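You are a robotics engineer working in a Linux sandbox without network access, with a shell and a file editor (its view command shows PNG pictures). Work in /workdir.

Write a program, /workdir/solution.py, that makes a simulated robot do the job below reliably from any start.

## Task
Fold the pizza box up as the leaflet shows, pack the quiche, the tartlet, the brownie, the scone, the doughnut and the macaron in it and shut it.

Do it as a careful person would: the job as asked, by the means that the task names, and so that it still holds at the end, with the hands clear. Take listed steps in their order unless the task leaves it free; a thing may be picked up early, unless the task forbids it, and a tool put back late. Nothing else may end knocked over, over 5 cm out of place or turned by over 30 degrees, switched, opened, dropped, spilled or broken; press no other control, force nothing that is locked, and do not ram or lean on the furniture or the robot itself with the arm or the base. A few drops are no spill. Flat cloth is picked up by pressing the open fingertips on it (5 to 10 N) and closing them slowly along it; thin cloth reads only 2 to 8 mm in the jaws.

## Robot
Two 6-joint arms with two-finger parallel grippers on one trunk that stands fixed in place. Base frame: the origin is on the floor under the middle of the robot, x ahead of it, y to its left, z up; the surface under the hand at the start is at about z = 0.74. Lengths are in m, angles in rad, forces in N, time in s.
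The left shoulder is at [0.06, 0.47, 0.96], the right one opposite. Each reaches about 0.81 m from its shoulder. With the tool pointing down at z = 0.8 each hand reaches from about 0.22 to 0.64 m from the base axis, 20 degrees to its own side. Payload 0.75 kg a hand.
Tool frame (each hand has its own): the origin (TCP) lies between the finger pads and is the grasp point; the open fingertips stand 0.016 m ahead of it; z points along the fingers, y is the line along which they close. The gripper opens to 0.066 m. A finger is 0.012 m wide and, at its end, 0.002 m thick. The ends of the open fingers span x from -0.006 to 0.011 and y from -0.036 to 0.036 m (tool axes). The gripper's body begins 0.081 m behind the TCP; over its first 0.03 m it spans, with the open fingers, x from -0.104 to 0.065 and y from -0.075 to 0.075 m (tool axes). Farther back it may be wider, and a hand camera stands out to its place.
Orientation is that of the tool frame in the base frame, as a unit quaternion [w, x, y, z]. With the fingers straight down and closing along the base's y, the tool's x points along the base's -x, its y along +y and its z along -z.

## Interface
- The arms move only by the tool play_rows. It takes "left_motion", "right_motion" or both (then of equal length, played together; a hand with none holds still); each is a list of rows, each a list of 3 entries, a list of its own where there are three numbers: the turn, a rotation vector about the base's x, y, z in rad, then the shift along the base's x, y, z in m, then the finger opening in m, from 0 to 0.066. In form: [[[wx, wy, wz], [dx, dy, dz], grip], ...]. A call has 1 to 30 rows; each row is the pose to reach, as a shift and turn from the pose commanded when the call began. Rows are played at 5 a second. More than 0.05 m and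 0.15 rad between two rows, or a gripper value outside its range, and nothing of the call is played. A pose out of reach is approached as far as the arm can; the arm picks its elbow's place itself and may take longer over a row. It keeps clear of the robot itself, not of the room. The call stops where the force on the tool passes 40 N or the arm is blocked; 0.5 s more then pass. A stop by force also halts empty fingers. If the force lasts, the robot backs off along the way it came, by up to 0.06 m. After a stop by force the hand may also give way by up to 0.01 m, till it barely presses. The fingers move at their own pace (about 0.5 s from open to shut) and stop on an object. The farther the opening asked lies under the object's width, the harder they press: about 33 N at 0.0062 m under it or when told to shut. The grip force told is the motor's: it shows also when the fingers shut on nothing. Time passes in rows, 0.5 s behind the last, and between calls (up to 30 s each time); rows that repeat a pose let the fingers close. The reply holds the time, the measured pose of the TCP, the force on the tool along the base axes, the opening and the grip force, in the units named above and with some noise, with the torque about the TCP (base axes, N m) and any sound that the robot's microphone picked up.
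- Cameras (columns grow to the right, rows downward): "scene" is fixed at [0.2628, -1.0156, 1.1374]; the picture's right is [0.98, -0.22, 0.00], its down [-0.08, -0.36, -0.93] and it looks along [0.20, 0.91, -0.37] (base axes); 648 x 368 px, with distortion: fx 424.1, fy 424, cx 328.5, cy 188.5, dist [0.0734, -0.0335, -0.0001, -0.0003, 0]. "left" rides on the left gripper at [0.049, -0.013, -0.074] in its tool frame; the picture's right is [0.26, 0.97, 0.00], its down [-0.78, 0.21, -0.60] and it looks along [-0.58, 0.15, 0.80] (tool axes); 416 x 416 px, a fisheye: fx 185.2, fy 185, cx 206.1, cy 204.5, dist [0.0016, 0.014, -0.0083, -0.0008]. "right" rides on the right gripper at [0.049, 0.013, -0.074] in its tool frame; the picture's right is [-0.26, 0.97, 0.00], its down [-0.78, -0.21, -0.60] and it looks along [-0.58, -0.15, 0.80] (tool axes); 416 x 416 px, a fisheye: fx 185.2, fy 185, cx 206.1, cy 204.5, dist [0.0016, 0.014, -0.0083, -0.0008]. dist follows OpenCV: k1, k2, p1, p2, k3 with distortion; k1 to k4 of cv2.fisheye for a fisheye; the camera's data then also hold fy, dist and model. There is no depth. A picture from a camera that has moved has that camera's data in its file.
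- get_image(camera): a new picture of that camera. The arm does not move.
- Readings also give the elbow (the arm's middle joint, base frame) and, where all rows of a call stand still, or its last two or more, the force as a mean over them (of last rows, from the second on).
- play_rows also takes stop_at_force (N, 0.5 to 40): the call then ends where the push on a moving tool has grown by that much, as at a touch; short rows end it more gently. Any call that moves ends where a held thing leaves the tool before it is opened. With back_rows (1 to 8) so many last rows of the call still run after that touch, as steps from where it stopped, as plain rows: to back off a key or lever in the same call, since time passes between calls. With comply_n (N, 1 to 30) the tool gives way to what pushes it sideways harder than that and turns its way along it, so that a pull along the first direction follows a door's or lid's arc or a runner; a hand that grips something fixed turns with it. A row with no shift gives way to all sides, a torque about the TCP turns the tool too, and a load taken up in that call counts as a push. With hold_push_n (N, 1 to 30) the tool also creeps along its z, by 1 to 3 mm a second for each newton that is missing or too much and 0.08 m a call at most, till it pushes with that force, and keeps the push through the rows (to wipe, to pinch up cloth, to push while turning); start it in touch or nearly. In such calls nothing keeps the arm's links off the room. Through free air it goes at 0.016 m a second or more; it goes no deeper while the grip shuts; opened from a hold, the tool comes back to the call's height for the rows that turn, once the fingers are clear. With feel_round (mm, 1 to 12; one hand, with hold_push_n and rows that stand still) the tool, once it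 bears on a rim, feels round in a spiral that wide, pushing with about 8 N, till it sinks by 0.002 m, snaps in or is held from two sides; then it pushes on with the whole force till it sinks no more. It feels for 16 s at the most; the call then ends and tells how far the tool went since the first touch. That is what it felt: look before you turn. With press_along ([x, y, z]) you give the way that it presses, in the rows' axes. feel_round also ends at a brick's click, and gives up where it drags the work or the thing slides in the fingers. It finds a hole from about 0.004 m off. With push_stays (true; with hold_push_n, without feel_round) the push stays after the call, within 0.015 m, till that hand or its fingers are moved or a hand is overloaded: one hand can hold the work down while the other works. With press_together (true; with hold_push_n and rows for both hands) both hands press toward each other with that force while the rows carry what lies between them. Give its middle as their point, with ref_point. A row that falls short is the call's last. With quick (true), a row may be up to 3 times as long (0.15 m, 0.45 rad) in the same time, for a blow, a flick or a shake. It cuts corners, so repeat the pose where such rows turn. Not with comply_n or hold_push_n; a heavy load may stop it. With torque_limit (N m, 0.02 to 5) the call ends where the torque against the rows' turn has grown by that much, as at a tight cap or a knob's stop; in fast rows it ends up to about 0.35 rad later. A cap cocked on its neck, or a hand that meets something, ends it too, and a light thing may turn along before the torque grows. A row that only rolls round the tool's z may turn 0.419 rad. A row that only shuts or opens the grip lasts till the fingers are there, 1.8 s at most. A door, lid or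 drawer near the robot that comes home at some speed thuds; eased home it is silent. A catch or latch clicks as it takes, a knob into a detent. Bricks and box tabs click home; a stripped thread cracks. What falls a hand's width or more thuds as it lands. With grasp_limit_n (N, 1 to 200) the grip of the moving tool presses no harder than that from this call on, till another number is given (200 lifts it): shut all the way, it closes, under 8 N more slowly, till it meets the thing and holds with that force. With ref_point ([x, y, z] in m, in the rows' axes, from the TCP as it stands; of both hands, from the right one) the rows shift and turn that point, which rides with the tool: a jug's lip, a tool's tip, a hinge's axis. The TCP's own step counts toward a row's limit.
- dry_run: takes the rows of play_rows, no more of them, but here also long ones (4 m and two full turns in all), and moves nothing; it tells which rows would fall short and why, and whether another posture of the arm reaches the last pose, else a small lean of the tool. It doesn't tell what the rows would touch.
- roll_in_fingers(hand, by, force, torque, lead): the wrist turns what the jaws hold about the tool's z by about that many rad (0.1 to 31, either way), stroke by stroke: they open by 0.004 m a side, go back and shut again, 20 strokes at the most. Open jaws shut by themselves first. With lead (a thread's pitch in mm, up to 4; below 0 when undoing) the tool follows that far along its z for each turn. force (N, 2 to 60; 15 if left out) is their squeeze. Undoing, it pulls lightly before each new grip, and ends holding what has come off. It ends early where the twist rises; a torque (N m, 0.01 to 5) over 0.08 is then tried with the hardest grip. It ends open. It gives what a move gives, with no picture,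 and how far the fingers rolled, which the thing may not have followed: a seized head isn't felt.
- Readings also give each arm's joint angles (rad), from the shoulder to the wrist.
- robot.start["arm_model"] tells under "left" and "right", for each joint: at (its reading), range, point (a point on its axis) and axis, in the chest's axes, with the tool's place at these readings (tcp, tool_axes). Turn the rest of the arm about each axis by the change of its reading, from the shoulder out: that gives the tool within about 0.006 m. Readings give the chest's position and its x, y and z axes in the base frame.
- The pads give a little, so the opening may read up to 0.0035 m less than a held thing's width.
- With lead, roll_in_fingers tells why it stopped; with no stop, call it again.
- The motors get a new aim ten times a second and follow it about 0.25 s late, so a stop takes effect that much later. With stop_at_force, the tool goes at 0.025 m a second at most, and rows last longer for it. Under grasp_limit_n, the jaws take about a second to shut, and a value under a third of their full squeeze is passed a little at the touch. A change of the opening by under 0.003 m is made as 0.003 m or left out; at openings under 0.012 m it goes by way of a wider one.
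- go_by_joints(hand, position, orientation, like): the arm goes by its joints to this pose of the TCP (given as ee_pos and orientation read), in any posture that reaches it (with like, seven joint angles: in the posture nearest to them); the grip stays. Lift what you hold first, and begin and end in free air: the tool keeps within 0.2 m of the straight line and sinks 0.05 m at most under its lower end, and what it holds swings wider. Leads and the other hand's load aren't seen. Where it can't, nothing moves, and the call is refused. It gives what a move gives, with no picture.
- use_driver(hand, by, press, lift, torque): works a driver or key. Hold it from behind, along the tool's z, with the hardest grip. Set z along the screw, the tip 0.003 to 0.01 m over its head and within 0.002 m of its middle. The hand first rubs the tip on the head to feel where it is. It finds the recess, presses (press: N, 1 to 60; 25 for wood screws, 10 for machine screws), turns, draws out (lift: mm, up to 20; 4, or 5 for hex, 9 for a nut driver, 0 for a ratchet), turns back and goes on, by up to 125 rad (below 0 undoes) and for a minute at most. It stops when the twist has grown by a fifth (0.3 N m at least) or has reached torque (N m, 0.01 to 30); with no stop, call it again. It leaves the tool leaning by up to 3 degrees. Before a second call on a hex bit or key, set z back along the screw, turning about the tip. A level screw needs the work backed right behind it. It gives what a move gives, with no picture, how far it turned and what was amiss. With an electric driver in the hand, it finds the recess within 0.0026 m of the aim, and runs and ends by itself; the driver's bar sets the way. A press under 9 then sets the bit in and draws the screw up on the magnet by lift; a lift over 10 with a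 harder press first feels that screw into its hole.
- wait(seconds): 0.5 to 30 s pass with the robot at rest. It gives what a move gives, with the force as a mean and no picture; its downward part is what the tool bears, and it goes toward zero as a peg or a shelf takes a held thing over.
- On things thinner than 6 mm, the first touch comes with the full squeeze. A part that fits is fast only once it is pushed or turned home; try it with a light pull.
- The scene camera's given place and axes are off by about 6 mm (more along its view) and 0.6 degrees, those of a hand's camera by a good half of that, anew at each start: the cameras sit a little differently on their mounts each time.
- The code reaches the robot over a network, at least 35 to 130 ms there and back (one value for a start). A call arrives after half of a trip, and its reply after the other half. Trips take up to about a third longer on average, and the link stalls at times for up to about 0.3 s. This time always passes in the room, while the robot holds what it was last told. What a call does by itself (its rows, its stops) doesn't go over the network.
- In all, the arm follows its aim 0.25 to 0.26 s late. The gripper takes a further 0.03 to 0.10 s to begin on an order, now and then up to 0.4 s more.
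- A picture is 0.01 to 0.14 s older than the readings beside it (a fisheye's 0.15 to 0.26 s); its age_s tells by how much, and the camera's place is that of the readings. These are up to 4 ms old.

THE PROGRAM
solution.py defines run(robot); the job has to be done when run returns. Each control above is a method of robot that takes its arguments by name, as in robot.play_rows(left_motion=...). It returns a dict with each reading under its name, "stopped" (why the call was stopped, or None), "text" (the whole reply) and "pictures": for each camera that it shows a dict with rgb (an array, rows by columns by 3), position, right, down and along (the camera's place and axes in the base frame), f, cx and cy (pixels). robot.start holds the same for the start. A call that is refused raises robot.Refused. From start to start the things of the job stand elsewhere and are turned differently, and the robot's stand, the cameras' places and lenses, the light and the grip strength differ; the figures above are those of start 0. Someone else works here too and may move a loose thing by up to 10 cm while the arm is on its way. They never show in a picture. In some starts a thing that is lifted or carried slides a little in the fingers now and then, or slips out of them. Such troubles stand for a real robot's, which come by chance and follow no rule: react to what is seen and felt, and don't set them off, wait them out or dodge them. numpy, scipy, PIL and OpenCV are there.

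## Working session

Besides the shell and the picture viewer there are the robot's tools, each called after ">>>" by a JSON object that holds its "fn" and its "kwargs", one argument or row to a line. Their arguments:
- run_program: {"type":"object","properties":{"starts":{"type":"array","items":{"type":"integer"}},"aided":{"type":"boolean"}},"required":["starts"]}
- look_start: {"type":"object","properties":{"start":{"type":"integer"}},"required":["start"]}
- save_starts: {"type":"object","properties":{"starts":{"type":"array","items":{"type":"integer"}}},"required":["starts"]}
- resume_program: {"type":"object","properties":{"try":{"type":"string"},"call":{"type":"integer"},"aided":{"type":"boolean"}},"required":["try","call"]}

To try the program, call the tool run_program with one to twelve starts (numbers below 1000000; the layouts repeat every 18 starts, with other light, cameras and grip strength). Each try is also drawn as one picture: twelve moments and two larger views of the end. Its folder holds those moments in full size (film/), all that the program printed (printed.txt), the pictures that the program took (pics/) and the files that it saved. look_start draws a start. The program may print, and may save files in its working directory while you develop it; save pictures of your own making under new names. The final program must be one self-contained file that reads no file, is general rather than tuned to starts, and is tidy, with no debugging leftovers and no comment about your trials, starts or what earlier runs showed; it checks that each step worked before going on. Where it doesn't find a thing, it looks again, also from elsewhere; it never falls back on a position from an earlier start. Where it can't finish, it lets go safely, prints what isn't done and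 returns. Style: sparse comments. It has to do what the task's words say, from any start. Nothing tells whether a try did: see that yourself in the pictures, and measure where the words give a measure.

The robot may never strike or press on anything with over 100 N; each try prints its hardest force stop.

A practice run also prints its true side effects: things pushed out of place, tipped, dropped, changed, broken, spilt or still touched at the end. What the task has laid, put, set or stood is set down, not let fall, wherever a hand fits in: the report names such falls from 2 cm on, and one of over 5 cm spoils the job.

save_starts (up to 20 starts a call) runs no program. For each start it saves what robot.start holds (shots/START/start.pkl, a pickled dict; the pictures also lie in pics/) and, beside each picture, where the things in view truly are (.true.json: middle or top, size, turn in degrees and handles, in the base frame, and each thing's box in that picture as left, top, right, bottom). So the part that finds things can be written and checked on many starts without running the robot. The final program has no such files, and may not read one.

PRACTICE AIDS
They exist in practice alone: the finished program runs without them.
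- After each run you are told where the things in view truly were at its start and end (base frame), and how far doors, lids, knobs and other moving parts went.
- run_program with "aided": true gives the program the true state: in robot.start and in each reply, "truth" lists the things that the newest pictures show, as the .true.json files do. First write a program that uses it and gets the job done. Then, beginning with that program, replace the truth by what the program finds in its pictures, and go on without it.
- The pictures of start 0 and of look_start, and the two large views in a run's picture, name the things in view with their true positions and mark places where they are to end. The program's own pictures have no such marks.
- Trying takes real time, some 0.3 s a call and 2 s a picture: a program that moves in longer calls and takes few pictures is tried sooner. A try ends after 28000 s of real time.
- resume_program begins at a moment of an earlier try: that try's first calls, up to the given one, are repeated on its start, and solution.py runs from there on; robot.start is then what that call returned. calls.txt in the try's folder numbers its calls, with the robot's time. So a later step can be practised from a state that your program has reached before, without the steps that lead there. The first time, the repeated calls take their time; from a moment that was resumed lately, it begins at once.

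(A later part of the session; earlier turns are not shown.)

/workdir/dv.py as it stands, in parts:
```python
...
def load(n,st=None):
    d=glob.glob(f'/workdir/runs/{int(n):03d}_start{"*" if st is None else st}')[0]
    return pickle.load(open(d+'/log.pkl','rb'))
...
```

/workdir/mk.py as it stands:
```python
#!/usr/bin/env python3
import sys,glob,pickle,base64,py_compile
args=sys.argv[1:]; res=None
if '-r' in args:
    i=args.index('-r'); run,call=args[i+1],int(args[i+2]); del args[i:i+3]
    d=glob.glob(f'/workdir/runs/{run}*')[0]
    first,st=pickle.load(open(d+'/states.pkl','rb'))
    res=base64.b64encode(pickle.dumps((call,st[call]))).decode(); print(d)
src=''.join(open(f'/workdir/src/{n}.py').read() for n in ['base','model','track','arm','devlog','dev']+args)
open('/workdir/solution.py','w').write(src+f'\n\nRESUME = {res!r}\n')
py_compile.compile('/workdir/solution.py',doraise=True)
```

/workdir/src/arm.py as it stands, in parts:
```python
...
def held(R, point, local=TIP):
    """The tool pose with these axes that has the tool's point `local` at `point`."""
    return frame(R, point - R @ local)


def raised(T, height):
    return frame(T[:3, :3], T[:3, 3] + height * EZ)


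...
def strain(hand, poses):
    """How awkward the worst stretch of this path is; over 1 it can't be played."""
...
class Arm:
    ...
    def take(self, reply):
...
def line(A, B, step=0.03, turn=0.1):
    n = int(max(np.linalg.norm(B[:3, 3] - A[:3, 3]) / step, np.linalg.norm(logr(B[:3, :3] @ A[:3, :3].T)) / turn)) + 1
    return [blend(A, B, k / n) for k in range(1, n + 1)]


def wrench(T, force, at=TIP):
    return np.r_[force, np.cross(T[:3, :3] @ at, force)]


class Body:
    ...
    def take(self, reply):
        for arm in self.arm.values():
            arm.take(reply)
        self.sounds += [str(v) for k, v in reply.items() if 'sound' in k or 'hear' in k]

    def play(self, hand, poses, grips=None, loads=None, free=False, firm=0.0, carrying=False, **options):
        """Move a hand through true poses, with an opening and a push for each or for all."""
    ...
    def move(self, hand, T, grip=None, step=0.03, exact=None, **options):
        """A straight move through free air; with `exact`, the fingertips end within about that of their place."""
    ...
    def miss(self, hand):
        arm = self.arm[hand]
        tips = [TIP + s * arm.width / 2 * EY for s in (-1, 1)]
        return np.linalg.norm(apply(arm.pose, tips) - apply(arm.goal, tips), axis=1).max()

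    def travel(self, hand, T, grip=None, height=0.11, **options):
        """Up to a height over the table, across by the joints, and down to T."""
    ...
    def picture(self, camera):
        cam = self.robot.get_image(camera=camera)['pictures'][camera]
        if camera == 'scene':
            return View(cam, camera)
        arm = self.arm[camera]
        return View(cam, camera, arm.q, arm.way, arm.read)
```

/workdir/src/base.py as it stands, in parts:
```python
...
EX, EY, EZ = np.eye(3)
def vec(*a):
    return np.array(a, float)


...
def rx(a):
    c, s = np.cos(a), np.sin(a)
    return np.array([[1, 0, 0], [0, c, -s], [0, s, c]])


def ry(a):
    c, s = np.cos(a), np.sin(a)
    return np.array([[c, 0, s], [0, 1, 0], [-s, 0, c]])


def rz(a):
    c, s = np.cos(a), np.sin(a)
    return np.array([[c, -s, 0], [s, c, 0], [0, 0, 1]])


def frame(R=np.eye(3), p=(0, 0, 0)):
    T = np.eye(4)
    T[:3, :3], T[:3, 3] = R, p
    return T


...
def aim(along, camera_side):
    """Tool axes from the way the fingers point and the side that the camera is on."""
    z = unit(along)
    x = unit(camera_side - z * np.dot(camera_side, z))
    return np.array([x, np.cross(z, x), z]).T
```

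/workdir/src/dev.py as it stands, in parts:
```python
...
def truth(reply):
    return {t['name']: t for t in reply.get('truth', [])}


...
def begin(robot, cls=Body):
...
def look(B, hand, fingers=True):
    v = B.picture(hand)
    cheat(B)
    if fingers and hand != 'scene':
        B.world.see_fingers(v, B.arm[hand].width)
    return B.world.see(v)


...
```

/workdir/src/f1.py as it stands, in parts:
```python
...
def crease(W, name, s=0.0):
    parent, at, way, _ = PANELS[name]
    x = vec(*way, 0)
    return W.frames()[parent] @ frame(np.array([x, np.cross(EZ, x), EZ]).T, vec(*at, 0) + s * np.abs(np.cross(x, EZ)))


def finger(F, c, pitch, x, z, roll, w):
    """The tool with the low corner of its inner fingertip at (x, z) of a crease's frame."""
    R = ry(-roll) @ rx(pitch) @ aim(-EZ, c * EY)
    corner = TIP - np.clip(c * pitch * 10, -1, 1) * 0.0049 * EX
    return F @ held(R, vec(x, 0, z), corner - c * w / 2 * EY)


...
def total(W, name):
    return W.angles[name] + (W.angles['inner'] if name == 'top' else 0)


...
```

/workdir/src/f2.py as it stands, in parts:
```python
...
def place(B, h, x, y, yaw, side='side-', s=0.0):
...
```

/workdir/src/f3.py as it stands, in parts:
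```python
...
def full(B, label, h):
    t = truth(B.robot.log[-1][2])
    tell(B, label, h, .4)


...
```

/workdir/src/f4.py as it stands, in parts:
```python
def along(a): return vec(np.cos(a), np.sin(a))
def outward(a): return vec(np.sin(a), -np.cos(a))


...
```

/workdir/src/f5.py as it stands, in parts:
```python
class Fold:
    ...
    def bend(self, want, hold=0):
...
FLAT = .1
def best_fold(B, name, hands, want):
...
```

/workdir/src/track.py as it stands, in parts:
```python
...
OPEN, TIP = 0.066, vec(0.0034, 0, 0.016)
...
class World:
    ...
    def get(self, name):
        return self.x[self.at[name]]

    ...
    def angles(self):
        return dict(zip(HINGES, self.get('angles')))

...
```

```bash
cd /workdir; cat src/f4.py src/f5.py src/f6.py; for e in e10 e14 e20 e21 e22 e23 e24 e25; do echo "#### $e"; cat src/$e.py; done
```

```text
def along(a): return vec(np.cos(a), np.sin(a))
def outward(a): return vec(np.sin(a), -np.cos(a))


def on_inner(front, top, inner, r):
    return .05 * along(front) + .007 * along(front + top) + r * along(front + top + inner) + .0015 * outward(front + top + inner)


def straddle(W, outer, inner, fl, fu, c, pitch, s):
    d, F = inner - outer, crease(W, 'front', s)
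    w = np.linalg.norm(d)
    T = finger(F, c, pitch, *inner, -np.arctan2(d[1], -d[0]), w)
    load = sum(wrench(T, F[:3, :3] @ vec(f[0], 0, f[1]), TIP + side * c * w / 2 * EY) for f, side in ((fl, 1), (fu, -1)))
    return T, w, load


def jaws(outer, tilt, fl=(0, 0), w=OPEN):
    return vec(*outer), outer + w * vec(-np.cos(tilt), np.sin(tilt)), vec(*fl), vec(0, 0)


def raise_front(B, h):
    W, arm = B.world, B.arm[h]
    t0, i0, lean = W.angles['top'], W.angles['inner'], .42
    down = -vec(np.sin(lean), np.cos(lean))
    def first(f):
        a = f + t0 + i0
        E = on_inner(f, t0, i0, .0473)
        d = np.interp(f, [0, .5, .9], [E[1] * 0 + (on_inner(0, t0, i0, .0473)[1] - .002) / np.cos(lean), .012, .02])
        tip = E + d * down if a < np.pi / 2 - lean else on_inner(f, t0, i0, .0473 - d)
        return jaws(tip, lean, -outward(a) * np.interp(f, [0, .26, 1.5], [0, 1, 2.5]) - along(a) * np.interp(f, [0, .5, .9], [3, 2, 0]))
    def second(top):
        inner, r = np.interp(top, [t0, 1.5], [i0, .3]), np.interp(top, [t0, .8], [.027, .012])
        return jaws(on_inner(1.53, top, inner, r), np.interp(top, [t0, 1.2], [lean, .3]), -outward(1.53 + top + inner) * (.05 + .13 * top) / (r + .007))
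    start = first(0)[0]
    states = [jaws(start + (.012, .05), lean), jaws(start + (.012, .002), lean)] + [first(f) for f in np.linspace(0, 1.5, 7)] + [second(t) for t in np.linspace(t0, 1.5, 8)[1:]]
    best = min((strain(h, [straddle(W, *k, c, p, s)[0] for k in states[::2]]) + abs(p) + 5 * abs(s), c, p, s)
               for c in (-1, 1) for p in np.arange(-.6, .61, .1) for s in (0, -.015, .015))
    print('raise', np.round(best, 2))
    how = best[1:]
    B.travel(h, *straddle(W, *states[0], *how)[:2]); look(B, h); B.picture('right')
    B.move(h, *straddle(W, *states[1], *how)[:2], exact=.002); full(B, 'behind', h)
    states = states[1:]
    for k, (a, b) in enumerate(zip(states, states[1:])):
        P, ws, loads = zip(*[straddle(W, *[x + t * (y - x) for x, y in zip(a, b)], *how) for t in np.linspace(0, 1, 4)[1:]])
        B.play(h, P, ws, loads, firm=.5 * (k > 3)); full(B, f'step {k}', h)
        if B.miss(h) > .018: break
    B.take(B.robot.wait(seconds=6)); full(B, 'held', h)
    B.play(h, [straddle(W, *jaws(p, .3), *how)[0] for p in (vec(-.015, .062), vec(0, .07), vec(.02, .08), vec(.04, .09))], free=True)
    look(B, h); full(B, 'off', h)


def roll_in(B, h):
    W, arm = B.world, B.arm[h]
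    def moment(f, p): return p[0] * f[1] - p[1] * f[0]
    def state(front, top, inner, bend=1.0, back=0.0):
        psi = top + inner
        a, r = front + psi, np.interp(psi, [1.7, 2.5], [.031, .038])
        tip = on_inner(front, top, inner, r) + back * outward(a)
        low = np.interp(psi, [1.5, 2.5], [.034, .026])
        d = tip - low * along(front) - .004 * outward(front)
        tilt = min(.8, np.arctan2(d[1], -d[0]))
        fu = -outward(a) * bend * .17 / r
        fl = -outward(front) * max(0, .13 - moment(fu, tip)) / low * (tilt < .8)
        return tip + min(OPEN, np.linalg.norm(d)) * vec(np.cos(tilt), -np.sin(tilt)), tip, fl, fu
    def path():
        f0, t0, i0 = [W.angles[n] for n in ('front', 'top', 'inner')]
        o, t, *_ = state(f0, t0, i0, 0, .015)
        P = [(o + (0, .05), t + (0, .05), vec(0, 0), vec(0, 0)), state(f0, t0, i0, 0, .015)]
        P += [state(f0 + k * (1.42 - f0), t0 + .15 * k, i0 + .08 * k, .5 * k) for k in np.linspace(0, 1, 4)]
        for psi in np.linspace(t0 + i0 + .23, 2.5, 7)[1:]:
            top = np.interp(psi, [t0 + i0 + .23, 1.9, 2.5], [t0 + .15, 1.4, 1.5])
            P.append(state(np.interp(psi, [2, 2.5], [1.42, 1.5]), top, psi - top))
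        return P + [jaws((.002, .02), -.15, w=w) for w in (.028, .02, .012)]
    best = min((strain(h, [straddle(W, *k, c, p, s)[0] for k in path()[::2]]) + abs(p) + 5 * abs(s), c, p, s)
               for c in (-1, 1) for p in np.arange(-.6, .61, .1) for s in (0, -.02, -.04))
    print('roll', np.round(best, 2))
    how = best[1:]
    B.travel(h, *straddle(W, *path()[0], *how)[:2]); look(B, h); B.picture('right')
    states = path()[1:]
    B.move(h, *straddle(W, *states[0], *how)[:2], exact=.002); full(B, 'behind', h)
    for k, (a, b) in enumerate(zip(states, states[1:])):
        P, ws, loads = zip(*[straddle(W, *[x + t * (y - x) for x, y in zip(a, b)], *how) for t in np.linspace(0, 1, 4)[1:]])
        B.play(h, P, ws, loads, firm=.6 if k < 11 else .01, grasp_limit_n=200); full(B, f'step {k} w{ws[-1] * 1e3:.0f}', h)
        if B.miss(h) > .02: break
    B.play(h, [arm.goal] * 3, 0.0, firm=.01); full(B, 'squeeze', h)
    B.play(h, [straddle(W, *jaws((.002, .019), t, w=.01), *how)[0] for t in (-.1, -.05, 0, 0)], 0.0); full(B, 'upright', h)
    B.play(h, [arm.goal] * 3, arm.width + .006); full(B, 'ease', h)
    B.play(h, [arm.goal] * 3, OPEN); full(B, 'open', h)
    B.move(h, raised(arm.goal, .06))
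    look(B, h); full(B, 'off', h)


class Fold:
    """One fingertip holds the card down inside a crease while the other bends the panel beyond it."""

    def __init__(self, B, name, hand, c, pitch, s):
        self.B, self.W, self.name, self.hand, self.c, self.pitch, self.s = B, B.world, name, hand, c, pitch, s
        self.L, self.floor = LENGTH[name.strip('+-')], 0.0
        self.update()

    def update(self):
        self.F, self.t0 = crease(self.W, self.name, self.s), total(self.W, self.name)

    def at(self, a, z, roll, w):
        return finger(self.F, self.c, self.pitch, -a, z + self.floor, roll, w)

    def bear(self, a, states, force, grips=None, z=CARD / 2, **options):
        """Play (roll, opening) states with the inner fingertip pressing; then take its height as the card's."""
        arm = self.B.arm[self.hand]
        poses = [self.at(a, z, *k) for k in states]
        tips = [TIP - self.c * w / 2 * EY for _, w in states]
        loads = [wrench(T, -f * EZ, p) for T, f, p in zip(poses, np.broadcast_to(force, len(poses)), tips)]
        ok = self.B.play(self.hand, poses, [w for _, w in states] if grips is None else grips, loads, **options)
        self.floor = np.clip(self.floor + apply(arm.pose, TIP - self.c * arm.width / 2 * EY)[2] - apply(poses[-1], tips[-1])[2], -.005, .005)
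        arm.wanted = arm.q
        return ok

    def inside(self):
        """How far the inner fingertip is from the crease."""
        arm = self.B.arm[self.hand]
        return -apply(inv(self.F) @ arm.pose, TIP - self.c * arm.width / 2 * EY)[0]

    def plan(self, want):
        """The inner fingertip's distance from the crease, the angle that can be reached, and (roll, opening) by angle."""
        L, t0 = self.L, self.t0
        a = min(.0605 - L * np.cos(t0), .028 if self.name == 'top' else L + .004)
        top = min(.87, np.arcsin(min(1, .026 / a)))
        def edge(t): return vec(a, -CARD / 2) + L * along(t) + .0015 * outward(t)
        up = edge(t0)[1] + (.0025 if t0 < FLAT else 0)
        ts = np.linspace(t0, np.pi, 80)
        stuck = np.maximum.accumulate([np.arctan2(e[1], e[0]) - np.arcsin(min(1, up / np.linalg.norm(e))) for e in map(edge, np.minimum(ts, 2.0))])
        def state(t):
            roll = min(max(np.interp(t, ts, stuck), .65 * (t - t0 - .6)), top)
            w = edge(t) @ along(roll) if t - roll < np.pi / 2 else (.0015 + a * np.sin(t)) / np.sin(t - roll)
            return roll, min(OPEN, w + .004 * (self.name == 'top') * min(1, t / 2))
        locked = ts[(stuck > top) & (ts - top < 1.05)]
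        return a, min(want, *locked, top + np.arccos(max(-1, (.003 - a * np.cos(top)) / L))), state

    def path(self, want):
        a, end, state = self.plan(want)
        return [self.at(a, .06, 0, OPEN)] + [self.at(a, 0, *state(t)) for t in np.linspace(self.t0, end, 6)]

    def catch(self, a, w, press):
        """Find the roll at which the outer fingertip skims the table, and shut on the card's edge."""
        B, arm, roll = self.B, self.B.arm[self.hand], -.045
        for _ in range(3):
            w0 = min(OPEN, w + .005)
            B.move(self.hand, self.at(a, .009, roll, w0), w0, exact=.0015)
            self.bear(a, [(roll, w0)] * 3, [1, 4, 6]); tell(B, f'touch {self.floor * 1e3:.1f}', self.hand)
            self.bear(a, [(roll, x) for x in (w0, w0, w + .002, w, w)], press, [w0] + [w - .009] * 4, grasp_limit_n=6)
            tell(B, f'close {roll:.3f} (w{w * 1e3:.0f}) a{self.inside() * 1e3:.0f}', self.hand)
            if arm.squeeze > 3 and arm.width > w - .005:
                return roll
            roll += .015 if self.inside() < a - .0025 else -.015
            self.bear(a, [(roll, x) for x in np.linspace(arm.width + .003, w0, 3)], [6, 3, 0])
            B.move(self.hand, self.at(a, .03, roll, w0)); look(B, self.hand)
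            self.update()

    def bend(self, want, hold=0):
        B, h, arm = self.B, self.hand, self.B.arm[self.hand]
        B.travel(h, self.at(self.plan(want)[0], .035 + .03 * np.sin(self.t0), 0, OPEN), OPEN, .09); look(B, h)
        self.update()
        a, end, state = self.plan(want)
        t0, w = self.t0, state(self.t0)[1]
        press = 18 if t0 < .6 else 13
        if t0 < FLAT:
            roll = self.catch(a, w, press)
            below = 0 if roll is None else roll - state(t0)[0]
        else:
            B.move(h, self.at(a, .008, 0, OPEN), exact=.0015)
            self.bear(a, [(0, OPEN)] * 3, [1, 4, 6]); tell(B, f'touch a={a:.3f} {self.floor * 1e3:.1f}', h)
            self.bear(a, [(0, x) for x in (OPEN, w + .002, w)], press, [OPEN, w, w - .005], grasp_limit_n=6)
            roll, below = 0, 0
        last = t0
        while roll is not None and last < end - .01 and arm.width > state(last)[1] - .009:
            ts = np.linspace(last, min(end, last + .55), 7)[1:]
            states = [(r + below, x) for r, x in map(state, ts)]
            slip = ts[0] - states[0][0] > .95
            self.bear(a, states, press, [x - (.002 if slip else .008) for _, x in states], grasp_limit_n=8.5 if ts[-1] < 1.6 else 20)
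            last = ts[-1]; tell(B, f'bend {np.degrees(last):.0f} r{states[-1][0]:.2f} (w{states[-1][1] * 1e3:.0f}) a{self.inside() * 1e3:.0f}', h)
        if hold:
            B.take(B.robot.wait(seconds=hold)); tell(B, f'held {hold}', h)
        a, roll = self.inside(), max(0, state(last)[0])
        ws = np.linspace(min(OPEN, arm.width + .004), OPEN, 8)
        states = list(zip(np.linspace(roll, roll * (last < 1.6), 8), ws))
        self.bear(a, states, np.linspace(9, 3, 8))
        roll = states[-1][0]
        top = self.at(a + .006 * roll, .025, roll, OPEN)
        B.play(h, [self.at(a, z, roll, OPEN) for z in (.003, .008)] + [top] + line(top, self.at(a, .07, 0, OPEN)), OPEN, free=True)
        n = look(B, h); tell(B, f'off {n[0]}/{n[1]}')


FLAT = .1


def best_fold(B, name, hands, want):
    options = [Fold(B, name, *k) for k in itertools.product(hands, (-1, 1), np.arange(-.6, .61, .15), SPOTS[name.strip('+-')])]
    def cost(f):
        poses = [raised(T, -.015) for T in f.path(want)]
        return strain(f.hand, poses) + abs(f.pitch) * (8 if f.t0 < FLAT else .7) + 3 * abs(f.s) + .05 * abs(ik(f.hand, poses[0])[5])
    f = min(options, key=cost)
    print('fold', name, f.hand, f.c, round(f.pitch, 2), f.s, round(cost(f), 2))
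    return f


def lid_states(W):
    """The outer fingertip's way as it swings the lid over, in the back crease's frame."""
    states = []
    for total in np.r_[0:1.9:.12, 2:3.2:.1]:
        lid = max(min(.3, total / 2), total - 1.57)
        r = np.interp(total, [1.7, 2.2], [.1935, .175])
        corner = .05 * along(total - lid) + r * along(total)
        press = np.interp(total, [0, .6, 1.2], [.003, .003, 0])
        below = np.interp(total, [0, .3, 1.57, 1.9], [0, .01, .015, 0])
        tip = corner + vec(np.interp(total, [1.6, 2.6], [.0015, 0]) - press, -below + np.interp(total, [1.9, 3], [0, .0015]))
        states.append((total, tip, np.interp(total, [1.7, 2.8], [0, .35])))
    return states


def lid_pose(W, tip, roll, c, pitch):
    return finger(crease(W, 'back'), c, pitch, *(tip - OPEN * along(-roll)), -roll, OPEN)


def swing(B, h):
    W, arm = B.world, B.arm[h]
    S = lid_states(W)
    how = min(itertools.product((-1, 1), np.arange(-.6, .61, .15)), key=lambda k: strain(h, [lid_pose(W, *s[1:], *k) for s in S[::3]]) + abs(k[1]))
    print('swing', how, strain(h, [lid_pose(W, *s[1:], *how) for s in S[::3]]))
    B.travel(h, lid_pose(W, vec(.258, .06), 0, *how), OPEN); look(B, h)
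    B.move(h, lid_pose(W, vec(.258, .004), 0, *how), exact=.002); full(B, 'behind', h)
    B.move(h, lid_pose(W, S[0][1] + (0, .004), 0, *how), step=.005); full(B, 'on', h)
    for k in range(1, len(S), 2):
        P = [lid_pose(W, *s[1:], *how) for s in S[k:k + 2]]
        P = line(arm.goal, P[0], .012) + line(P[0], P[-1], .012)
        B.play(h, P); full(B, f'lid {np.degrees(S[k:k + 2][-1][0]):.0f}', h)
        if k == 13:
            unpin(B, 'left'); B.travel('left', parking('left'))
    T = arm.goal
    for f in (4, 10):
        B.play(h, [T] * 3, loads=wrench(T, -f * EZ)); full(B, f'down {f}', h)
    B.picture('scene')
    B.play(h, line(T, raised(T, .01), .003)); full(B, 'up', h)
    B.move(h, raised(T, .1)); B.picture(h); full(B, 'off', h)
    B.take(B.robot.wait(seconds=10)); full(B, 'later', h)
#### e10


def job(robot):
    B = begin(robot); W = B.world
    for h in HANDS: B.jump(h, parking(h))
    survey(B, 'right', -.05)
    for name in ('side-', 'side+'):
        fold_up(B, name, ['right'])
    print(B.arm['right'].lag.T * 1e3)
    B.travel('right', parking('right'))
    B.picture('scene')
#### e14


def job(robot):
    B = begin(robot); W = B.world
    place(B, 'right', .38, -.16, 0, 'side+')
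    pin(B, 'left', (-.07, .19))
    for name in ('back ear-', 'back ear+', 'front ear+'):
        ear(B, name, 'right')
    unpin(B, 'left')
    pin(B, 'right', (0, -.16))
    ear(B, 'front ear-', 'left')
    unpin(B, 'right')
    B.travel('left', parking('left'))
    fold_up(B, 'top', ['right'], 1)
    lift(B, 'front', *choose(W, 'front', ['right']))
    place(B, 'right', .36, -.13, 0, 'side+')
    pin(B, 'right', (0, -.07))
    roll_over(B, 'left')
    unpin(B, 'right')
    B.picture('scene')
#### e20


def job(robot):
    B = begin(robot); W = B.world
    pin(B, 'right', (0, -.07))
    raise_front(B, 'left')
#### e21


def job(robot):
    B = begin(robot); W = B.world
    B.travel('left', parking('left'))
    unpin(B, 'right')
    place(B, 'right', .36, -.10, 0, 'side+')
    pin(B, 'right', (0, -.07))
    roll_in(B, 'left')
#### e22


def where(B, h):
    arm = B.arm[h]
    F = inv(crease(B.world, 'front'))
    tips = sorted((apply(F @ arm.pose, TIP + s * arm.width / 2 * EY)[[0, 2]] * 1e3).round(1).tolist() for s in (-1, 1))
    return f'A{tips[0]} B{tips[1]}'


def job(robot):
    B = begin(robot); W = B.world; h = 'left'; arm = B.arm[h]
    how = (-1, -.6, 0)
    print(where(B, h))
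    def go(label, states, firm=.5, grips=None):
        P, ws, loads = zip(*[straddle(W, *k, *how) for k in states])
        B.play(h, P, ws if grips is None else grips, loads, firm=firm, grasp_limit_n=200); full(B, f'{label} {where(B, h)}', h)
    for t, y, z, w in ((.3, .003, .022, .03), (.1, .003, .022, .033), (-.12, .005, .024, .034)):
        go(f'turn {t}', [jaws((y, z), t, w=w)] * 3, .01)
    for w in (.028, .022, .016, .008):
        go(f'close {w}', [jaws((.005, .024), -.12, w=max(w, .013))] * 3, .01, w)
    for t in (-.06, 0, .06, .12, 0):
        go(f'roll {t}', [jaws((.0015 + .03 * max(0, -t), .024), t, w=arm.width)] * 3, .01, 0.0)
    B.play(h, [arm.goal] * 3, arm.width + .006); full(B, 'ease', h)
    B.play(h, [arm.goal] * 3, OPEN); full(B, 'open', h)
    B.move(h, raised(arm.goal, .06))
    look(B, h); full(B, 'off', h)
#### e23


def job(robot):
    B = begin(robot); W = B.world; h = 'left'; arm = B.arm[h]
    def at(z, c, lean, pitch=0, s=0):
        R = ry(pitch) @ rx(lean) @ aim(-EZ, c * EY)
        return W.box @ held(R, vec(s, .096, z), TIP - .0049 * EX * np.clip(R[2, 0] * 8, -1, 1))
    c, lean = min(itertools.product((-1, 1), np.arange(-.6, .61, .1)), key=lambda k: strain(h, [at(.09, *k), at(.05, *k)]) + abs(k[1]))
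    print(c, lean)
    B.travel(h, at(.09, c, lean), OPEN); look(B, h)
    B.move(h, at(.06, c, lean), exact=.0015); full(B, 'near', h)
    T = at(.052, c, lean)
    for f in (3, 8, 13, 18, 23, 28):
        B.play(h, [T] * 3, OPEN, wrench(T, -f * EZ)); full(B, f'down {f}', h)
    B.play(h, [raised(arm.goal, .004)] + line(arm.goal, raised(arm.goal, .06)), free=True)
    look(B, h); full(B, 'off', h)
#### e24


def job(robot):
    B = begin(robot); W = B.world
    for name in ('wing+', 'wing-', 'flap'):
        for k in range(5):
            t = total(W, name)
            if t > 1.45: break
            want = .8 if t < FLAT else 2.0 if t < .7 else 3.1
            best_fold(B, name, ['right'], want).bend(want)
            if truth(robot.log[-1][2])['pizza box']['centre'][2] > .75: return
    B.travel('right', parking('right'))
    B.picture('scene')
#### e25


def job(robot):
    B = begin(robot); W = B.world
    for name in ('wing+',):
        for k in range(5):
            t = total(W, name)
            if t > 1.45: break
            want = .72 if t < FLAT else 2.0 if t < .7 else 3.1
            best_fold(B, name, ['right'], want).bend(want)
            if truth(robot.log[-1][2])['pizza box']['centre'][2] > .75: return
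    pin(B, 'left', (0, .03))
    swing(B, 'right')
```

```bash
cd /workdir; head -40 runs/042*/printed.txt | cut -c1-170; ls runs/042*/ runs/042*/film; cat dv.py; python3 -c "
import json;print(json.dumps(json.load(open('shots/15/pics/000_scene.true.json')))[:2500])" 2>/dev/null || ls shots/15 shots/15/pics
```

```text
fold wing+ right -1 0.0 0.02 0.63
468 touch 1.3: s+=89 be+=89 be-=89 w-=95 flap=96 box(435,-106,742,2,t0) r(0,1,1) w66 g0 F(1,-0,12)
469 close -0.045 (w61) a19: r(-1,1,-2) w60 g6 F(4,0,10)
470 bend 32 r0.34 (w58) a18: w+=8 r(-3,1,-1) w51 g0 F(-1,2,14)
471 bend 41 r0.46 (w57) a18: r(-2,1,-1) w50 g0 F(2,2,12)
474 off 95/154:
fold wing+ right -1 -0.45 -0.01 0.8
478 touch a=0.019 2.0: r(2,1,2) w64 g0 F(1,2,8)
480 bend 38 r0.38 (w58) a18: w+=40 r(-0,1,-0) w54 g6 F(3,1,10)
481 bend 70 r0.78 (w51) a18: w+=22 box(432,-106,742,0,t0) r(-2,2,-2) w40 g0 F(4,2,14)
484 off 83/106:
fold wing+ right -1 -0.45 -0.01 0.75
490 touch a=0.021 1.0: r(-0,-1,1) w66 g0 F(-5,-2,8)
492 bend 52 r0.36 (w56) a20: w+=53 r(0,-1,0) w52 g5 F(6,1,7)
494 bend 83 r0.72 (w47) a20: w+=57 box(426,-103,742,-3,t0) r(-0,-2,-1) w38 g3 F(4,1,9)
495 bend 97 r0.87 (w42) a22: w+=65 r(-1,-3,-0) w36 g3 F(3,1,12)
498 off 84/92: w+=32
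fold wing+ right -1 -0.45 0.02 0.62
504 touch a=0.024 1.1: r(1,1,1) w66 g0 F(3,2,8)
506 bend 62 r0.32 (w54) a22: w+=64 r(1,0,-0) w48 g4 F(5,3,6)
507 bend 93 r0.64 (w43) a24: w+=70 box(417,-101,742,-6,t0) r(-1,-2,-2) w36 g2 F(5,2,6)
509 bend 115 r0.84 (w33) a25: w+=74 r(1,-2,2) w35 g8 F(5,0,14)
512 off 82/87: w+=40 box(413,-98,741,-7,t0)
fold wing+ right -1 -0.45 -0.01 0.41
517 touch a=0.028 1.0: r(0,-1,1) w66 g0 F(-4,-2,10)
519 bend 70 r0.29 (w52) a25: w+=72 r(-1,-1,-1) w46 g3 F(4,1,7)
520 bend 101 r0.55 (w39) a27: box(408,-94,742,-9,t0) r(1,-2,0) w37 g2 F(5,0,7)
521 bend 115 r0.63 (w31) a26: box(405,-93,742,-10,t0) r(3,-1,2) w32 g6 F(5,0,14)
524 off 81/92: w+=40
529 pin tilt 0.60: s-=89 front=90 top=81 inner=98 l(1,1,-1) w0 g18 F(-2,3,15)
swing (1, np.float64(1.1102230246251565e-16)) 0.2779957847327856
535 behind: fe-=90 r(1,0,0) w66 g0 F(-0,0,-2)
536 on: r(0,-2,-0) w66 g0 F(-1,-2,1)
537 lid 14: lid=6 r(1,-3,0) w66 g0 F(-0,-3,-2)
538 lid 28: lid=13 flap=99 r(1,-5,1) w66 g0 F(-0,-4,-0)
539 lid 41: lid=11 r(1,-2,2) w66 g0 F(0,-0,-1)
540 lid 55: r(0,0,-1) w66 g0 F(-2,-1,1)
541 lid 69: r(0,1,-0) w66 g0 F(-2,-1,-0)
542 lid 83: r(0,1,1) w66 g0 F(-2,-1,-1)
543 lid 96: r(-0,0,1) w66 g0 F(-2,-2,-1)
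runs/042_start15/:
calls.txt
film
film.png
log.pkl
pics
printed.txt
solution.py
states.pkl

runs/042_start15/film:
00_405s.png
01_427s.png
02_455s.png
03_509s.png
04_536s.png
05_565s.png
06_599s.png
07_632s.png
08_666s.png
09_742s.png
10_782s.png
11_791s.png
import sys;sys.path.insert(0,'/workdir/src')
import pickle,glob,numpy as np,cv2
np.set_printoptions(precision=4,suppress=True,linewidth=170)
def load(n,st=None):
    d=glob.glob(f'/workdir/runs/{int(n):03d}_start{"*" if st is None else st}')[0]
    return pickle.load(open(d+'/log.pkl','rb'))
def shots(L):
    out=[];last=L[0][2]
    for i,(name,kw,r,note) in enumerate(L):
        if 'clock' in r: last=r
        if name=='get_image':
            out.append(dict(i=i,cam=kw['camera'],pic=r['pictures'][kw['camera']],read=last,truth={t['name']:t for t in r.get('truth',[])},note=note))
    return out
def sheet(ims,cols,path='/workdir/v/a.png',scale=1,labels=None):
    ims=[cv2.resize(np.ascontiguousarray(i),None,fx=scale,fy=scale,interpolation=cv2.INTER_CUBIC if scale>=1 else cv2.INTER_AREA) for i in ims]
    H=max(i.shape[0] for i in ims);W=max(i.shape[1] for i in ims)
    rows=(len(ims)+cols-1)//cols
    S=np.zeros((rows*H,cols*W,3),np.uint8)
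    for k,i in enumerate(ims):
        cv2.putText(i,str(k if labels is None else labels[k]),(4,18),0,0.6,(255,255,0),2)
        S[k//cols*H:k//cols*H+i.shape[0],k%cols*W:k%cols*W+i.shape[1]]=i
    cv2.imwrite(path,S[:,:,::-1])
def scatter(x,y,c=None,xl=None,yl=None,W=300,H=230,grid=5):
    im=np.full((H,W,3),255,np.uint8);x=np.asarray(x,float);y=np.asarray(y,float)
    xl=xl or (x.min(),x.max());yl=yl or (y.min()-1,y.max()+1)
    px=lambda a:int((a-xl[0])/(xl[1]-xl[0])*(W-1));py=lambda a:int((yl[1]-a)/(yl[1]-yl[0])*(H-1))
    for g in np.arange(np.ceil(yl[0]/grid)*grid,yl[1],grid):
        cv2.line(im,(0,py(g)),(W,py(g)),(120,)*3 if g==0 else (220,)*3,1);cv2.putText(im,'%g'%g,(W-28,py(g)),0,.35,(0,0,0))
    cv2.line(im,(px(0),0),(px(0),H),(120,)*3,1);cv2.rectangle(im,(0,0),(W-1,H-1),(0,0,0))
    c=np.zeros(len(x)) if c is None else (np.asarray(c,float)-np.min(c))/(np.ptp(c)+1e-9)
    for a,b,k in zip(x,y,c): cv2.circle(im,(px(a),py(b)),2,(int(255*k),0,int(255*(1-k))),-1)
    return im
{"time_s": 0.0, "things": [{"name": "pizza box", "centre": [0.385, -0.156, 0.741], "size": [0.193, 0.203, 0.003], "yaw": -178.0, "tilt": 0, "foot_top_z": [0.74, 0.743], "box": [255, 184, 353, 235]}, {"name": "quiche", "centre": [0.52, 0.246, 0.759], "size": [0.05, 0.05, 0.019], "yaw": 143.0, "tilt": 0, "foot_top_z": [0.75, 0.769], "box": [312, 137, 327, 148]}, {"name": "pizza box inside", "top": [0.385, -0.158, 0.743], "size": [0.166, 0.166], "yaw": -178.0}, {"name": "tartlet", "centre": [0.454, 0.294, 0.759], "size": [0.05, 0.05, 0.019], "yaw": 143.0, "tilt": 0, "foot_top_z": [0.75, 0.769], "box": [290, 135, 304, 144]}, {"name": "brownie", "centre": [0.471, 0.18, 0.76], "size": [0.046, 0.04, 0.021], "yaw": 143.0, "tilt": 0, "foot_top_z": [0.75, 0.771], "box": [300, 143, 317, 156]}, {"name":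 "scone", "centre": [0.405, 0.229, 0.763], "size": [0.046, 0.046, 0.026], "yaw": 143.0, "tilt": 0, "foot_top_z": [0.75, 0.775], "box": [279, 140, 293, 152]}, {"name": "doughnut", "centre": [0.422, 0.114, 0.761], "size": [0.052, 0.052, 0.022], "yaw": 143.0, "tilt": 0, "foot_top_z": [0.75, 0.771], "box": [288, 153, 305, 164]}, {"name": "macaron", "centre": [0.356, 0.163, 0.761], "size": [0.044, 0.044, 0.022], "yaw": 143.0, "tilt": 0, "foot_top_z": [0.75, 0.772], "box": [266, 150, 280, 160]}, {"name": "pastry board", "centre": [0.438, 0.204, 0.745], "size": [0.16, 0.25, 0.01], "yaw": 143.0, "tilt": 0, "foot_top_z": [0.74, 0.75], "box": [256, 139, 334, 172]}, {"name": "pizza box right front ear", "centre": [0.26, -0.033, 0.741], "handles": [[0.263, -0.01, 0.741]], "moves": "turns", "axis": [1.0, 0.03, 0.0], "pivot": [0.26, -0.062, 0.741], "now": -0.0, "shut_open": [90.0, 0.0], "box": [236, 184, 254, 197]}, {"name": "pizza box right side", "centre": [0.263, -0.16, 0.741], "moves": "turns", "axis": [-0.03, 1.0, 0.0], "pivot": [0.288, -0.159, 0.741], "now": 0.0, "shut_open": [90.0, 0.0], "box": [236, 194, 266, 239]}, {"name": "pizza box front wall", "centre": [0.381, -0.03, 0.741], "moves": "turns", "axis": [1.0, 0.03, 0.0], "pivot": [0.382, -0.055, 0.741], "now": -0.0, "shut_open": [90.0, 0.0], "box": [254, 177, 328, 193]}, {"name": "pizza box inner wall", "centre": [0.379, 0.027, 0.741], "handles": [[0.379, 0.043, 0.741]], "moves": "turns", "axis": [1.0, 0.03, 0.0], "pivot": [0.38, 0.002, 0.741], "now": 0.0, "shut_open": [90.0, 0.0], "box": [254, 170, 321, 184]}, {"name": "pizza box wall top", "centre": [0.38, -0.001, 0.741], "moves": "turns", "axis": [1.0, 0.03, 0.0], "pivo
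```

View /workdir/start0/pics/000_scene.png

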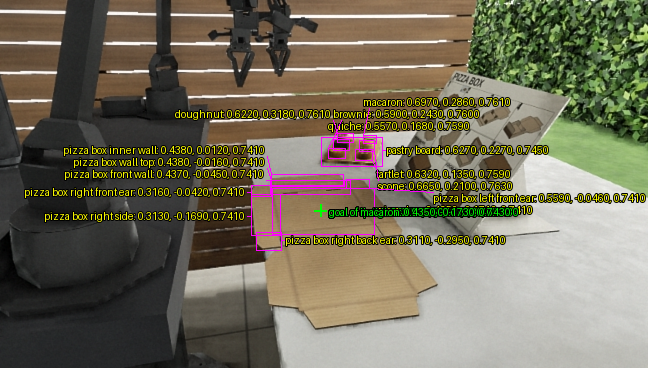

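```bash
cd /workdir; ls -la v/ | head -60; ls runs | tail -50 | tr '\n' ' '
```

```text
total 8240
drwxr-xr-x 2 agent agent    4096 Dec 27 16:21 .
drwxr-xr-x 9 agent agent    4096 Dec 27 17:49 ..
-rw-r--r-- 1 agent agent  960494 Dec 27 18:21 a.png
-rw-r--r-- 1 agent agent  632617 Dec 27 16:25 b.png
-rw-r--r-- 1 agent agent 3402141 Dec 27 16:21 sc0.png
-rw-r--r-- 1 agent agent 3424609 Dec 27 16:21 sc1.png
002_start0 003_start0 004_start0 005_start0 005_start13 005_start7 006_start0 007_start0 008_start0 009_start11 010_start15 011_start15 012_start15 013_start15 014_start15 015_start15 016_start15 017_start15 018_start15 019_start15 020_start15 021_start15 022_start15 023_start15 024_start15 025_start15 026_start15 027_start15 028_start15 029_start15 030_start15 031_start15 032_start15 033_start15 034_start15 035_start15 036_start15 037_start15 038_start15 039_start15 040_start15 041_start15 042_start15 
```

View /workdir/runs/042_start15/film/10_782s.png

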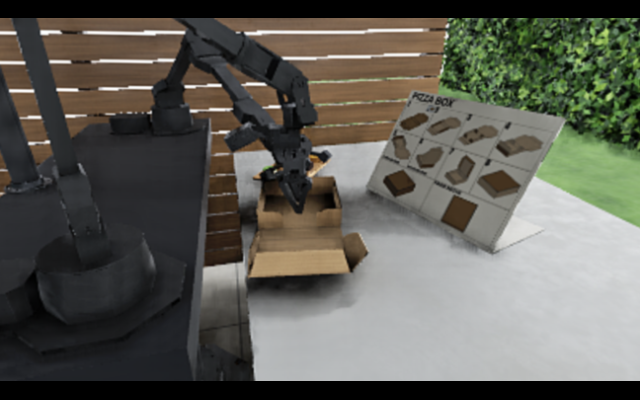

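```bash
cd /workdir; cat > t6.py <<'E'
from dv import *
L=load(42)
for i,(n,kw,r,_) in enumerate(L):
    if i>70:
        t={x['name']:x for x in r.get('truth',[])}
        print(i+462,n,r.get('clock'),[(k[10:],t[k]['now']) for k in t if k in('pizza box back wall','pizza box lid','pizza box lid flap')], t.get('pizza box lid flap',{}).get('centre'), r.get('right_ee_pos'))
E
python3 t6.py | tail -16
```

```text
533 get_image None [('lid flap', 95.3), ('lid', -0.0)] [0.343, -0.429, 0.762] None
534 play_rows 774.2 [('lid flap', 95.3), ('lid', -0.0)] [0.343, -0.429, 0.762] [0.3412, -0.4148, 0.7593]
535 play_rows 775.0 [('lid flap', 95.3), ('lid', -0.0)] [0.343, -0.429, 0.762] [0.3458, -0.4141, 0.7631]
536 play_rows 776.4 [('lid flap', 95.3), ('lid', -0.0)] [0.343, -0.429, 0.762] [0.3471, -0.4005, 0.7613]
537 play_rows 777.8 [('lid flap', 95.3), ('lid', 5.7)] [0.346, -0.422, 0.802] [0.3485, -0.3952, 0.803]
538 play_rows 779.8 [('lid flap', 98.6), ('lid', 13.3)] [0.349, -0.403, 0.847] [0.3514, -0.3795, 0.8501]
539 play_rows 781.6 [('lid flap', 98.6), ('lid', 11.4)] [0.346, -0.419, 0.804] [0.3562, -0.3483, 0.8971]
540 play_rows 783.4 [] None [0.3621, -0.3073, 0.9337]
541 play_rows 785.2 [] None [0.3704, -0.2598, 0.9635]
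542 play_rows 787.0 [] None [0.3798, -0.2057, 0.9815]
543 play_rows 788.9 [] None [0.3898, -0.1498, 0.9902]
544 play_rows 790.3 [] None [0.39, -0.1494, 0.9907]
545 play_rows 791.1 [] None [0.3901, -0.1493, 0.9907]
```

View /workdir/runs/042_start15/film/11_791s.png

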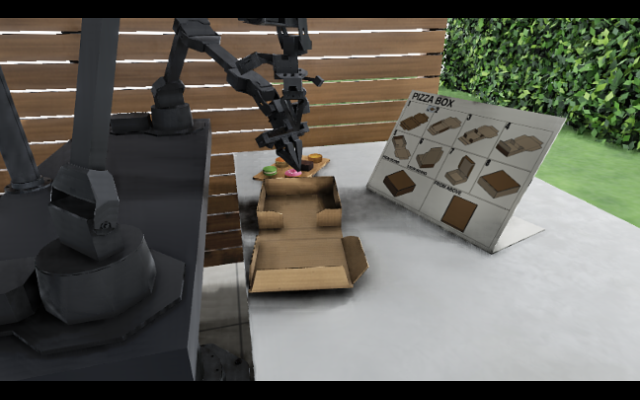

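```bash
cd /workdir; sed -i 's/press = 18 if t0 < .6 else 13/press = 22/' src/f5.py
cat > src/f6.py <<'E'


def on_wall(W, z, c, lean, v=.097):
    R = rx(lean) @ aim(-EZ, c * EY)
    return W.box @ held(R, vec(0, v, z), TIP - .0049 * EX * np.clip(R[2, 0] * 8, -1, 1))


def hold_wall(B, h, lean, force=12):
    W = B.world
    c = min((-1, 1), key=lambda c: strain(h, [on_wall(W, z, c, lean) for z in (.09, .05)]))
    print('wall', c, strain(h, [on_wall(W, z, c, lean) for z in (.09, .05)]))
    B.travel(h, on_wall(W, .09, c, lean), OPEN); look(B, h)
    B.move(h, on_wall(W, .06, c, lean), exact=.0015)
    T = on_wall(W, .051, c, lean)
    B.play(h, [T] * 4, OPEN, [wrench(T, -f * EZ) for f in np.linspace(2, force, 4)]); full(B, 'wall', h)


def on_lid(back, lid, r):
    return .05 * along(back) + r * along(back + lid) + .0015 * outward(back + lid)


def lift_lid(B, h):
    W, arm = B.world, B.arm[h]
    def at(k, c, pitch, out=0):
        back, lid = W.angles['back'] + k * (.65 - W.angles['back']), W.angles['lid'] + k * (.2 - W.angles['lid'])
        a = back + lid + W.angles['flap']
        return finger(crease(W, 'back'), c, pitch, *(on_lid(back, lid, .1935) - .0015 * outward(back + lid) + (.018 + out) * along(a)), a - np.pi / 2, 0)
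    how = min(itertools.product((-1, 1), np.arange(-.6, .61, .15)), key=lambda k: strain(h, [at(0, *k, .05), at(0, *k), at(.5, *k), at(1, *k)]) + abs(k[1]))
    print('lift', how, strain(h, [at(0, *how, .05), at(0, *how), at(.5, *how), at(1, *how)]))
    B.travel(h, at(0, *how, .05), .04); look(B, h)
    B.move(h, at(0, *how), exact=.003)
    B.play(h, [arm.goal] * 3, 0.0, grasp_limit_n=10); full(B, 'gripped', h)
    for a in (0, .5):
        B.play(h, [at(k, *how) for k in np.linspace(a, a + .5, 8)[1:]]); full(B, 'lifted', h)
    B.play(h, [at(k, *how) for k in np.linspace(1, .5, 6)[1:]])
    B.play(h, [arm.goal] * 3 + [at(.5, *how, o) for o in (.02, .04, .06)], .04, free=True)
    look(B, h); full(B, 'off', h)


def lid_push(W, total, r, spin, yaw):
    lid = max(.2, total - 1.57)
    tilt = np.interp(total, [.6, 1.6, 2.6], [1.0, .75, .35])
    R = rz(yaw) @ ry(tilt) @ rz(spin) @ aim(-EZ, EX)
    x, z = on_lid(total - lid, lid, r) + .003 * outward(total)
    return crease(W, 'back') @ held(R, vec(x, 0, z))


def swing(B, h):
    W, arm = B.world, B.arm[h]
    t0 = W.angles['back'] + W.angles['lid']
    ts = np.linspace(t0 - .12, np.pi, 12)
    def path(k): return [lid_push(W, t, .17, *k) for t in ts]
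    how = min(itertools.product(np.arange(-2, 2) * np.pi / 2, np.arange(-.6, .61, .2)), key=lambda k: strain(h, path(k)) + abs(k[1]))
    print('swing', how, strain(h, path(how)))
    B.travel(h, lid_push(W, ts[0], .24, *how), 0.0, .2); look(B, h, False)
    B.move(h, lid_push(W, ts[0], .17, *how)); full(B, 'under', h)
    marks = [ts[0], .9, 1.3, 1.7, 2.1, 2.3, 2.5, 2.7, 2.85, 3.0, 3.14]
    for a, b in zip(marks, marks[1:]):
        B.play(h, [lid_push(W, t, .17, *how) for t in np.linspace(a, b, 7)[1:]], firm=.5); B.picture('scene'); full(B, f'lid {np.degrees(b):.0f}', h)
        if B.miss(h) > .015: return
        if b == 2.7:
            L = B.arm['left']
            B.play('left', [raised(L.goal, .003)] + line(L.goal, frame(p=(0, .1, .08)) @ L.goal), free=True)
    T = arm.goal
    for f in (4, 10):
        B.play(h, [T] * 3, loads=wrench(T, -f * EZ)); full(B, f'down {f}', h)
    B.picture('scene')
    B.play(h, line(T, raised(T, .02), .003)); full(B, 'up', h)
    B.move(h, raised(T, .12), step=.01); B.picture('scene'); full(B, 'off', h)
    B.take(B.robot.wait(seconds=10)); full(B, 'later', h)
E
cat > src/e26.py <<'E'


def job(robot):
    B = begin(robot); W = B.world
    place(B, 'right', .42, -.13, 0, 'side+')
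    for name in ('wing+',):
        for k in range(3):
            t = total(W, name)
            if t > 1.5: break
            want = .72 if t < FLAT else 2.0 if t < .6 else 3.1
            best_fold(B, name, ['right'], want).bend(want)
            if truth(robot.log[-1][2])['pizza box']['centre'][2] > .75: return
    if total(W, 'wing+') < 1.45: return
    hold_wall(B, 'left', -.6)
    lift_lid(B, 'right')
    swing(B, 'right')
E
./mk.py f1 f2 f3 f4 f5 f6 e26 -r 042 524
```

```text
/workdir/runs/042_start15
```

>>> {"fn": "resume_program", "kwargs": {
  "try": "042_start15",
  "call": 524,
  "aided": true
}}

```text
start 15: the program ran to its end; ended at 900 s after 102 calls; force stops 4, the hardest at 47 N; side effects: none; picture: runs/043_start15/film.png
truly, at the start (base frame, m): pizza box middle [0.385, -0.156, 0.741], turned -178.0 degrees; quiche middle [0.52, 0.246, 0.759], turned 143.0 degrees; pizza box inside top [0.385, -0.158, 0.743], turned -178.0 degrees; tartlet middle [0.454, 0.294, 0.759], turned 143.0 degrees; brownie middle [0.471, 0.18, 0.76], turned 143.0 degrees; scone middle [0.405, 0.229, 0.763], turned 143.0 degrees; doughnut middle [0.422, 0.114, 0.761], turned 143.0 degrees; macaron middle [0.356, 0.163, 0.761], turned 143.0 degrees; pastry board middle [0.438, 0.204, 0.745], turned 143.0 degrees; pizza box right front ear middle [0.26, -0.033, 0.741], turned to -0.0 degrees (shut 90.0, open 0.0); pizza box right side middle [0.263, -0.16, 0.741], turned to 0.0 degrees (shut 90.0, open 0.0); pizza box front wall middle [0.381, -0.03, 0.741], turned to -0.0 degrees (shut 90.0, open 0.0); pizza box inner wall middle [0.379, 0.027, 0.741], turned to 0.0 degrees (shut 90.0, open 0.0); pizza box wall top middle [0.38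, -0.001, 0.741], turned to -0.0 degrees (shut 90.0, open 0.0); pizza box right back ear middle [0.267, -0.286, 0.741], turned to 0.0 degrees (shut 90.0, open 0.0); pizza box left front ear middle [0.503, -0.026, 0.741], turned to -0.0 degrees (shut 90.0, open 0.0)
truly, at the end (base frame, m): pizza box middle [0.431, -0.118, 0.741], turned 168.0 degrees; quiche middle [0.52, 0.246, 0.759], turned 143.0 degrees; pizza box inside top [0.431, -0.12, 0.743], turned 168.0 degrees; tartlet middle [0.454, 0.294, 0.759], turned 143.0 degrees; brownie middle [0.471, 0.18, 0.76], turned 143.0 degrees; scone middle [0.405, 0.229, 0.763], turned 143.0 degrees; doughnut middle [0.422, 0.114, 0.761], turned 143.0 degrees; macaron middle [0.356, 0.163, 0.761], turned 143.0 degrees; pizza box wall top middle [0.452, -0.022, 0.792], turned to 80.9 degrees (shut 90.0, open 0.0); pizza box inner wall middle [0.451, -0.026, 0.768], turned to 98.2 degrees (shut 90.0, open 0.0); pizza box front wall middle [0.453, -0.019, 0.767], turned to 89.5 degrees (shut 90.0, open 0.0); pizza box left side middle [0.526, -0.139, 0.767], turned to 88.7 degrees (shut 90.0, open 0.0); pizza box right side middle [0.336, -0.098, 0.767], turned to 88.7 degrees (shut 90.0, open 0.0); pastry board middle [0.438, 0.204, 0.745], turned 143.0 degrees; pizza box left back ear middle [0.478, -0.229, 0.767], turned to 90.0 degrees (shut 90.0, open 0.0); pizza box right back ear middle [0.343, -0.2, 0.767], turned to 88.5 degrees (shut 90.0, open 0.0)
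truly, parts that move: pizza box right front ear turns from 90 (shut) to 0 (open) degrees: -0 at the start, -0 to -0 on the way, -0 at the end; pizza box right side turns from 90 (shut) to 0 (open) degrees: 0 at the start, 0 to 88.7 on the way, 88.7 at the end; pizza box front wall turns from 90 (shut) to 0 (open) degrees: -0 at the start, -0 to 89.5 on the way, 89.5 at the end; pizza box inner wall turns from 90 (shut) to 0 (open) degrees: 0 at the start, 0 to 98.3 on the way, 98.2 at the end; pizza box wall top turns from 90 (shut) to 0 (open) degrees: -0 at the start, -0 to 80.9 on the way, 80.9 at the end; pizza box right back ear turns from 90 (shut) to 0 (open) degrees: 0 at the start, 0 to 88.9 on the way, 88.5 at the end; pizza box left front ear turns from 90 (shut) to 0 (open) degrees: -0 at the start, -0 to 89.6 on the way, 89.6 at the end; pizza box lid flap turns from 90 (shut) to 0 (open) degrees: 95.5 at the start, 94.7 to 95.5 on the way, 94.7 at the end
is now the measured one
545 bend 161 r0.87 (w11) a29: be+=95 w+=116 box(417,-120,746,-4,t2) r(0,0,0) w13 g12 F(0,1,10)
548 off 92/96: be+=90 w+=60 box(416,-120,741,-5,t0)
fold wing+ right -1 -0.45 0.02 0.55
555 touch a=0.038 -0.2: r(-1,0,-0) w66 g0 F(-4,-1,7)
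557 bend 88 r0.17 (w47) a37: w+=83 r(1,-0,0) w46 g0 F(7,2,13)
558 bend 120 r0.33 (w35) a38: w+=110 r(0,-1,0) w34 g4 F(7,2,12)
559 bend 151 r0.68 (w21) a37: w+=147 r(1,1,1) w19 g0 F(6,2,18)
560 bend 169 r0.76 (w11) a37: w+=163 r(1,0,-1) w9 g10 F(7,2,17)
563 off 81/85: w+=86 box(411,-121,741,-5,t0)
fold wing+ right -1 -0.6 0.02 0.56
569 touch a=0.046 5.0: box(413,-121,757,-5,t9) r(9,2,8) w66 g0 F(-1,-4,16)
571 bend 115 r0.01 (w47) a42: box(411,-120,741,-5,t0) r(3,3,-0) w46 g0 F(6,1,12)
572 bend 147 r0.33 (w34) a48: w+=112 box(409,-118,742,-8,t0) r(-2,-1,-5) w32 g1 F(5,2,9)
573 bend 178 r0.60 (w6) a43: w+=157 r(6,-1,4) w11 g17 F(6,-1,23)
576 off 97/101: s+=89 w+=88 box(431,-118,742,-12,t0)
wall -1 0.5632244427979346
582 wall: s-=89 be+=90 l(-0,1,-2) w66 g0 F(2,0,14)
lift (-1, np.float64(1.1102230246251565e-16)) 0.12339096081023793
588 gripped: r(2,-1,1) w22 g0 F(1,0,-2)
589 lifted: flap=95 r(1,-1,0) w0 g15 F(-2,-1,-0)
590 lifted: r(0,-0,-1) w0 g14 F(-3,-3,1)
593 off: r(1,-1,-1) w40 g0 F(0,-1,-2)
swing (np.float64(-1.5707963267948966), np.float64(1.1102230246251565e-16)) 0.07049244815626003
stopped: stopped in row 9 (right hand): the force on the tool passed its limit at 40 N (the readings are from after the stop); the commanded pose is now the measured one
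stopped: stopped in row 3 (right hand): the force on the tool passed its limit at 47 N (the readings are from after the stop); the commanded pose is now the measured one
598 under: r(0,0,0) w0 g0 F(-1,1,2)
stopped: stopped in row 3 (right hand): the force on the tool passed its limit at 40 N (the readings are from after the stop); the commanded pose is now the measured one
600 lid 52: r(0,0,0) w0 g0 F(-0,0,0)
602 lid 74: r(5,-3,5) w0 g0 F(-0,-0,-2)
604 lid 97: r(1,-0,0) w0 g0 F(-2,-2,-1)
606 lid 120: r(-0,-1,1) w0 g0 F(-2,-2,-1)
608 lid 132: r(0,-0,1) w0 g0 F(-2,-2,-1)
610 lid 143: r(-0,-0,0) w0 g0 F(-2,-2,-0)
612 lid 155: r(0,-0,0) w0 g0 F(-2,-3,0)
615 lid 163: r(0,-1,1) w0 g0 F(-2,-2,1)
617 lid 172: r(-0,-0,0) w0 g0 F(-3,0,1)
619 lid 180: r(-0,-1,-0) w0 g0 F(-0,0,1)
620 down 4: r(-1,-4,-3) w0 g0 F(-2,-2,0)
621 down 10: r(-2,-8,-8) w0 g0 F(0,0,1)
623 up: r(2,-1,2) w0 g0 F(0,0,-1)
625 off: r(2,-1,3) w0 g0 F(1,0,-1)
626 later: r(3,-0,6) w0 g0 F(1,1,-1)
```

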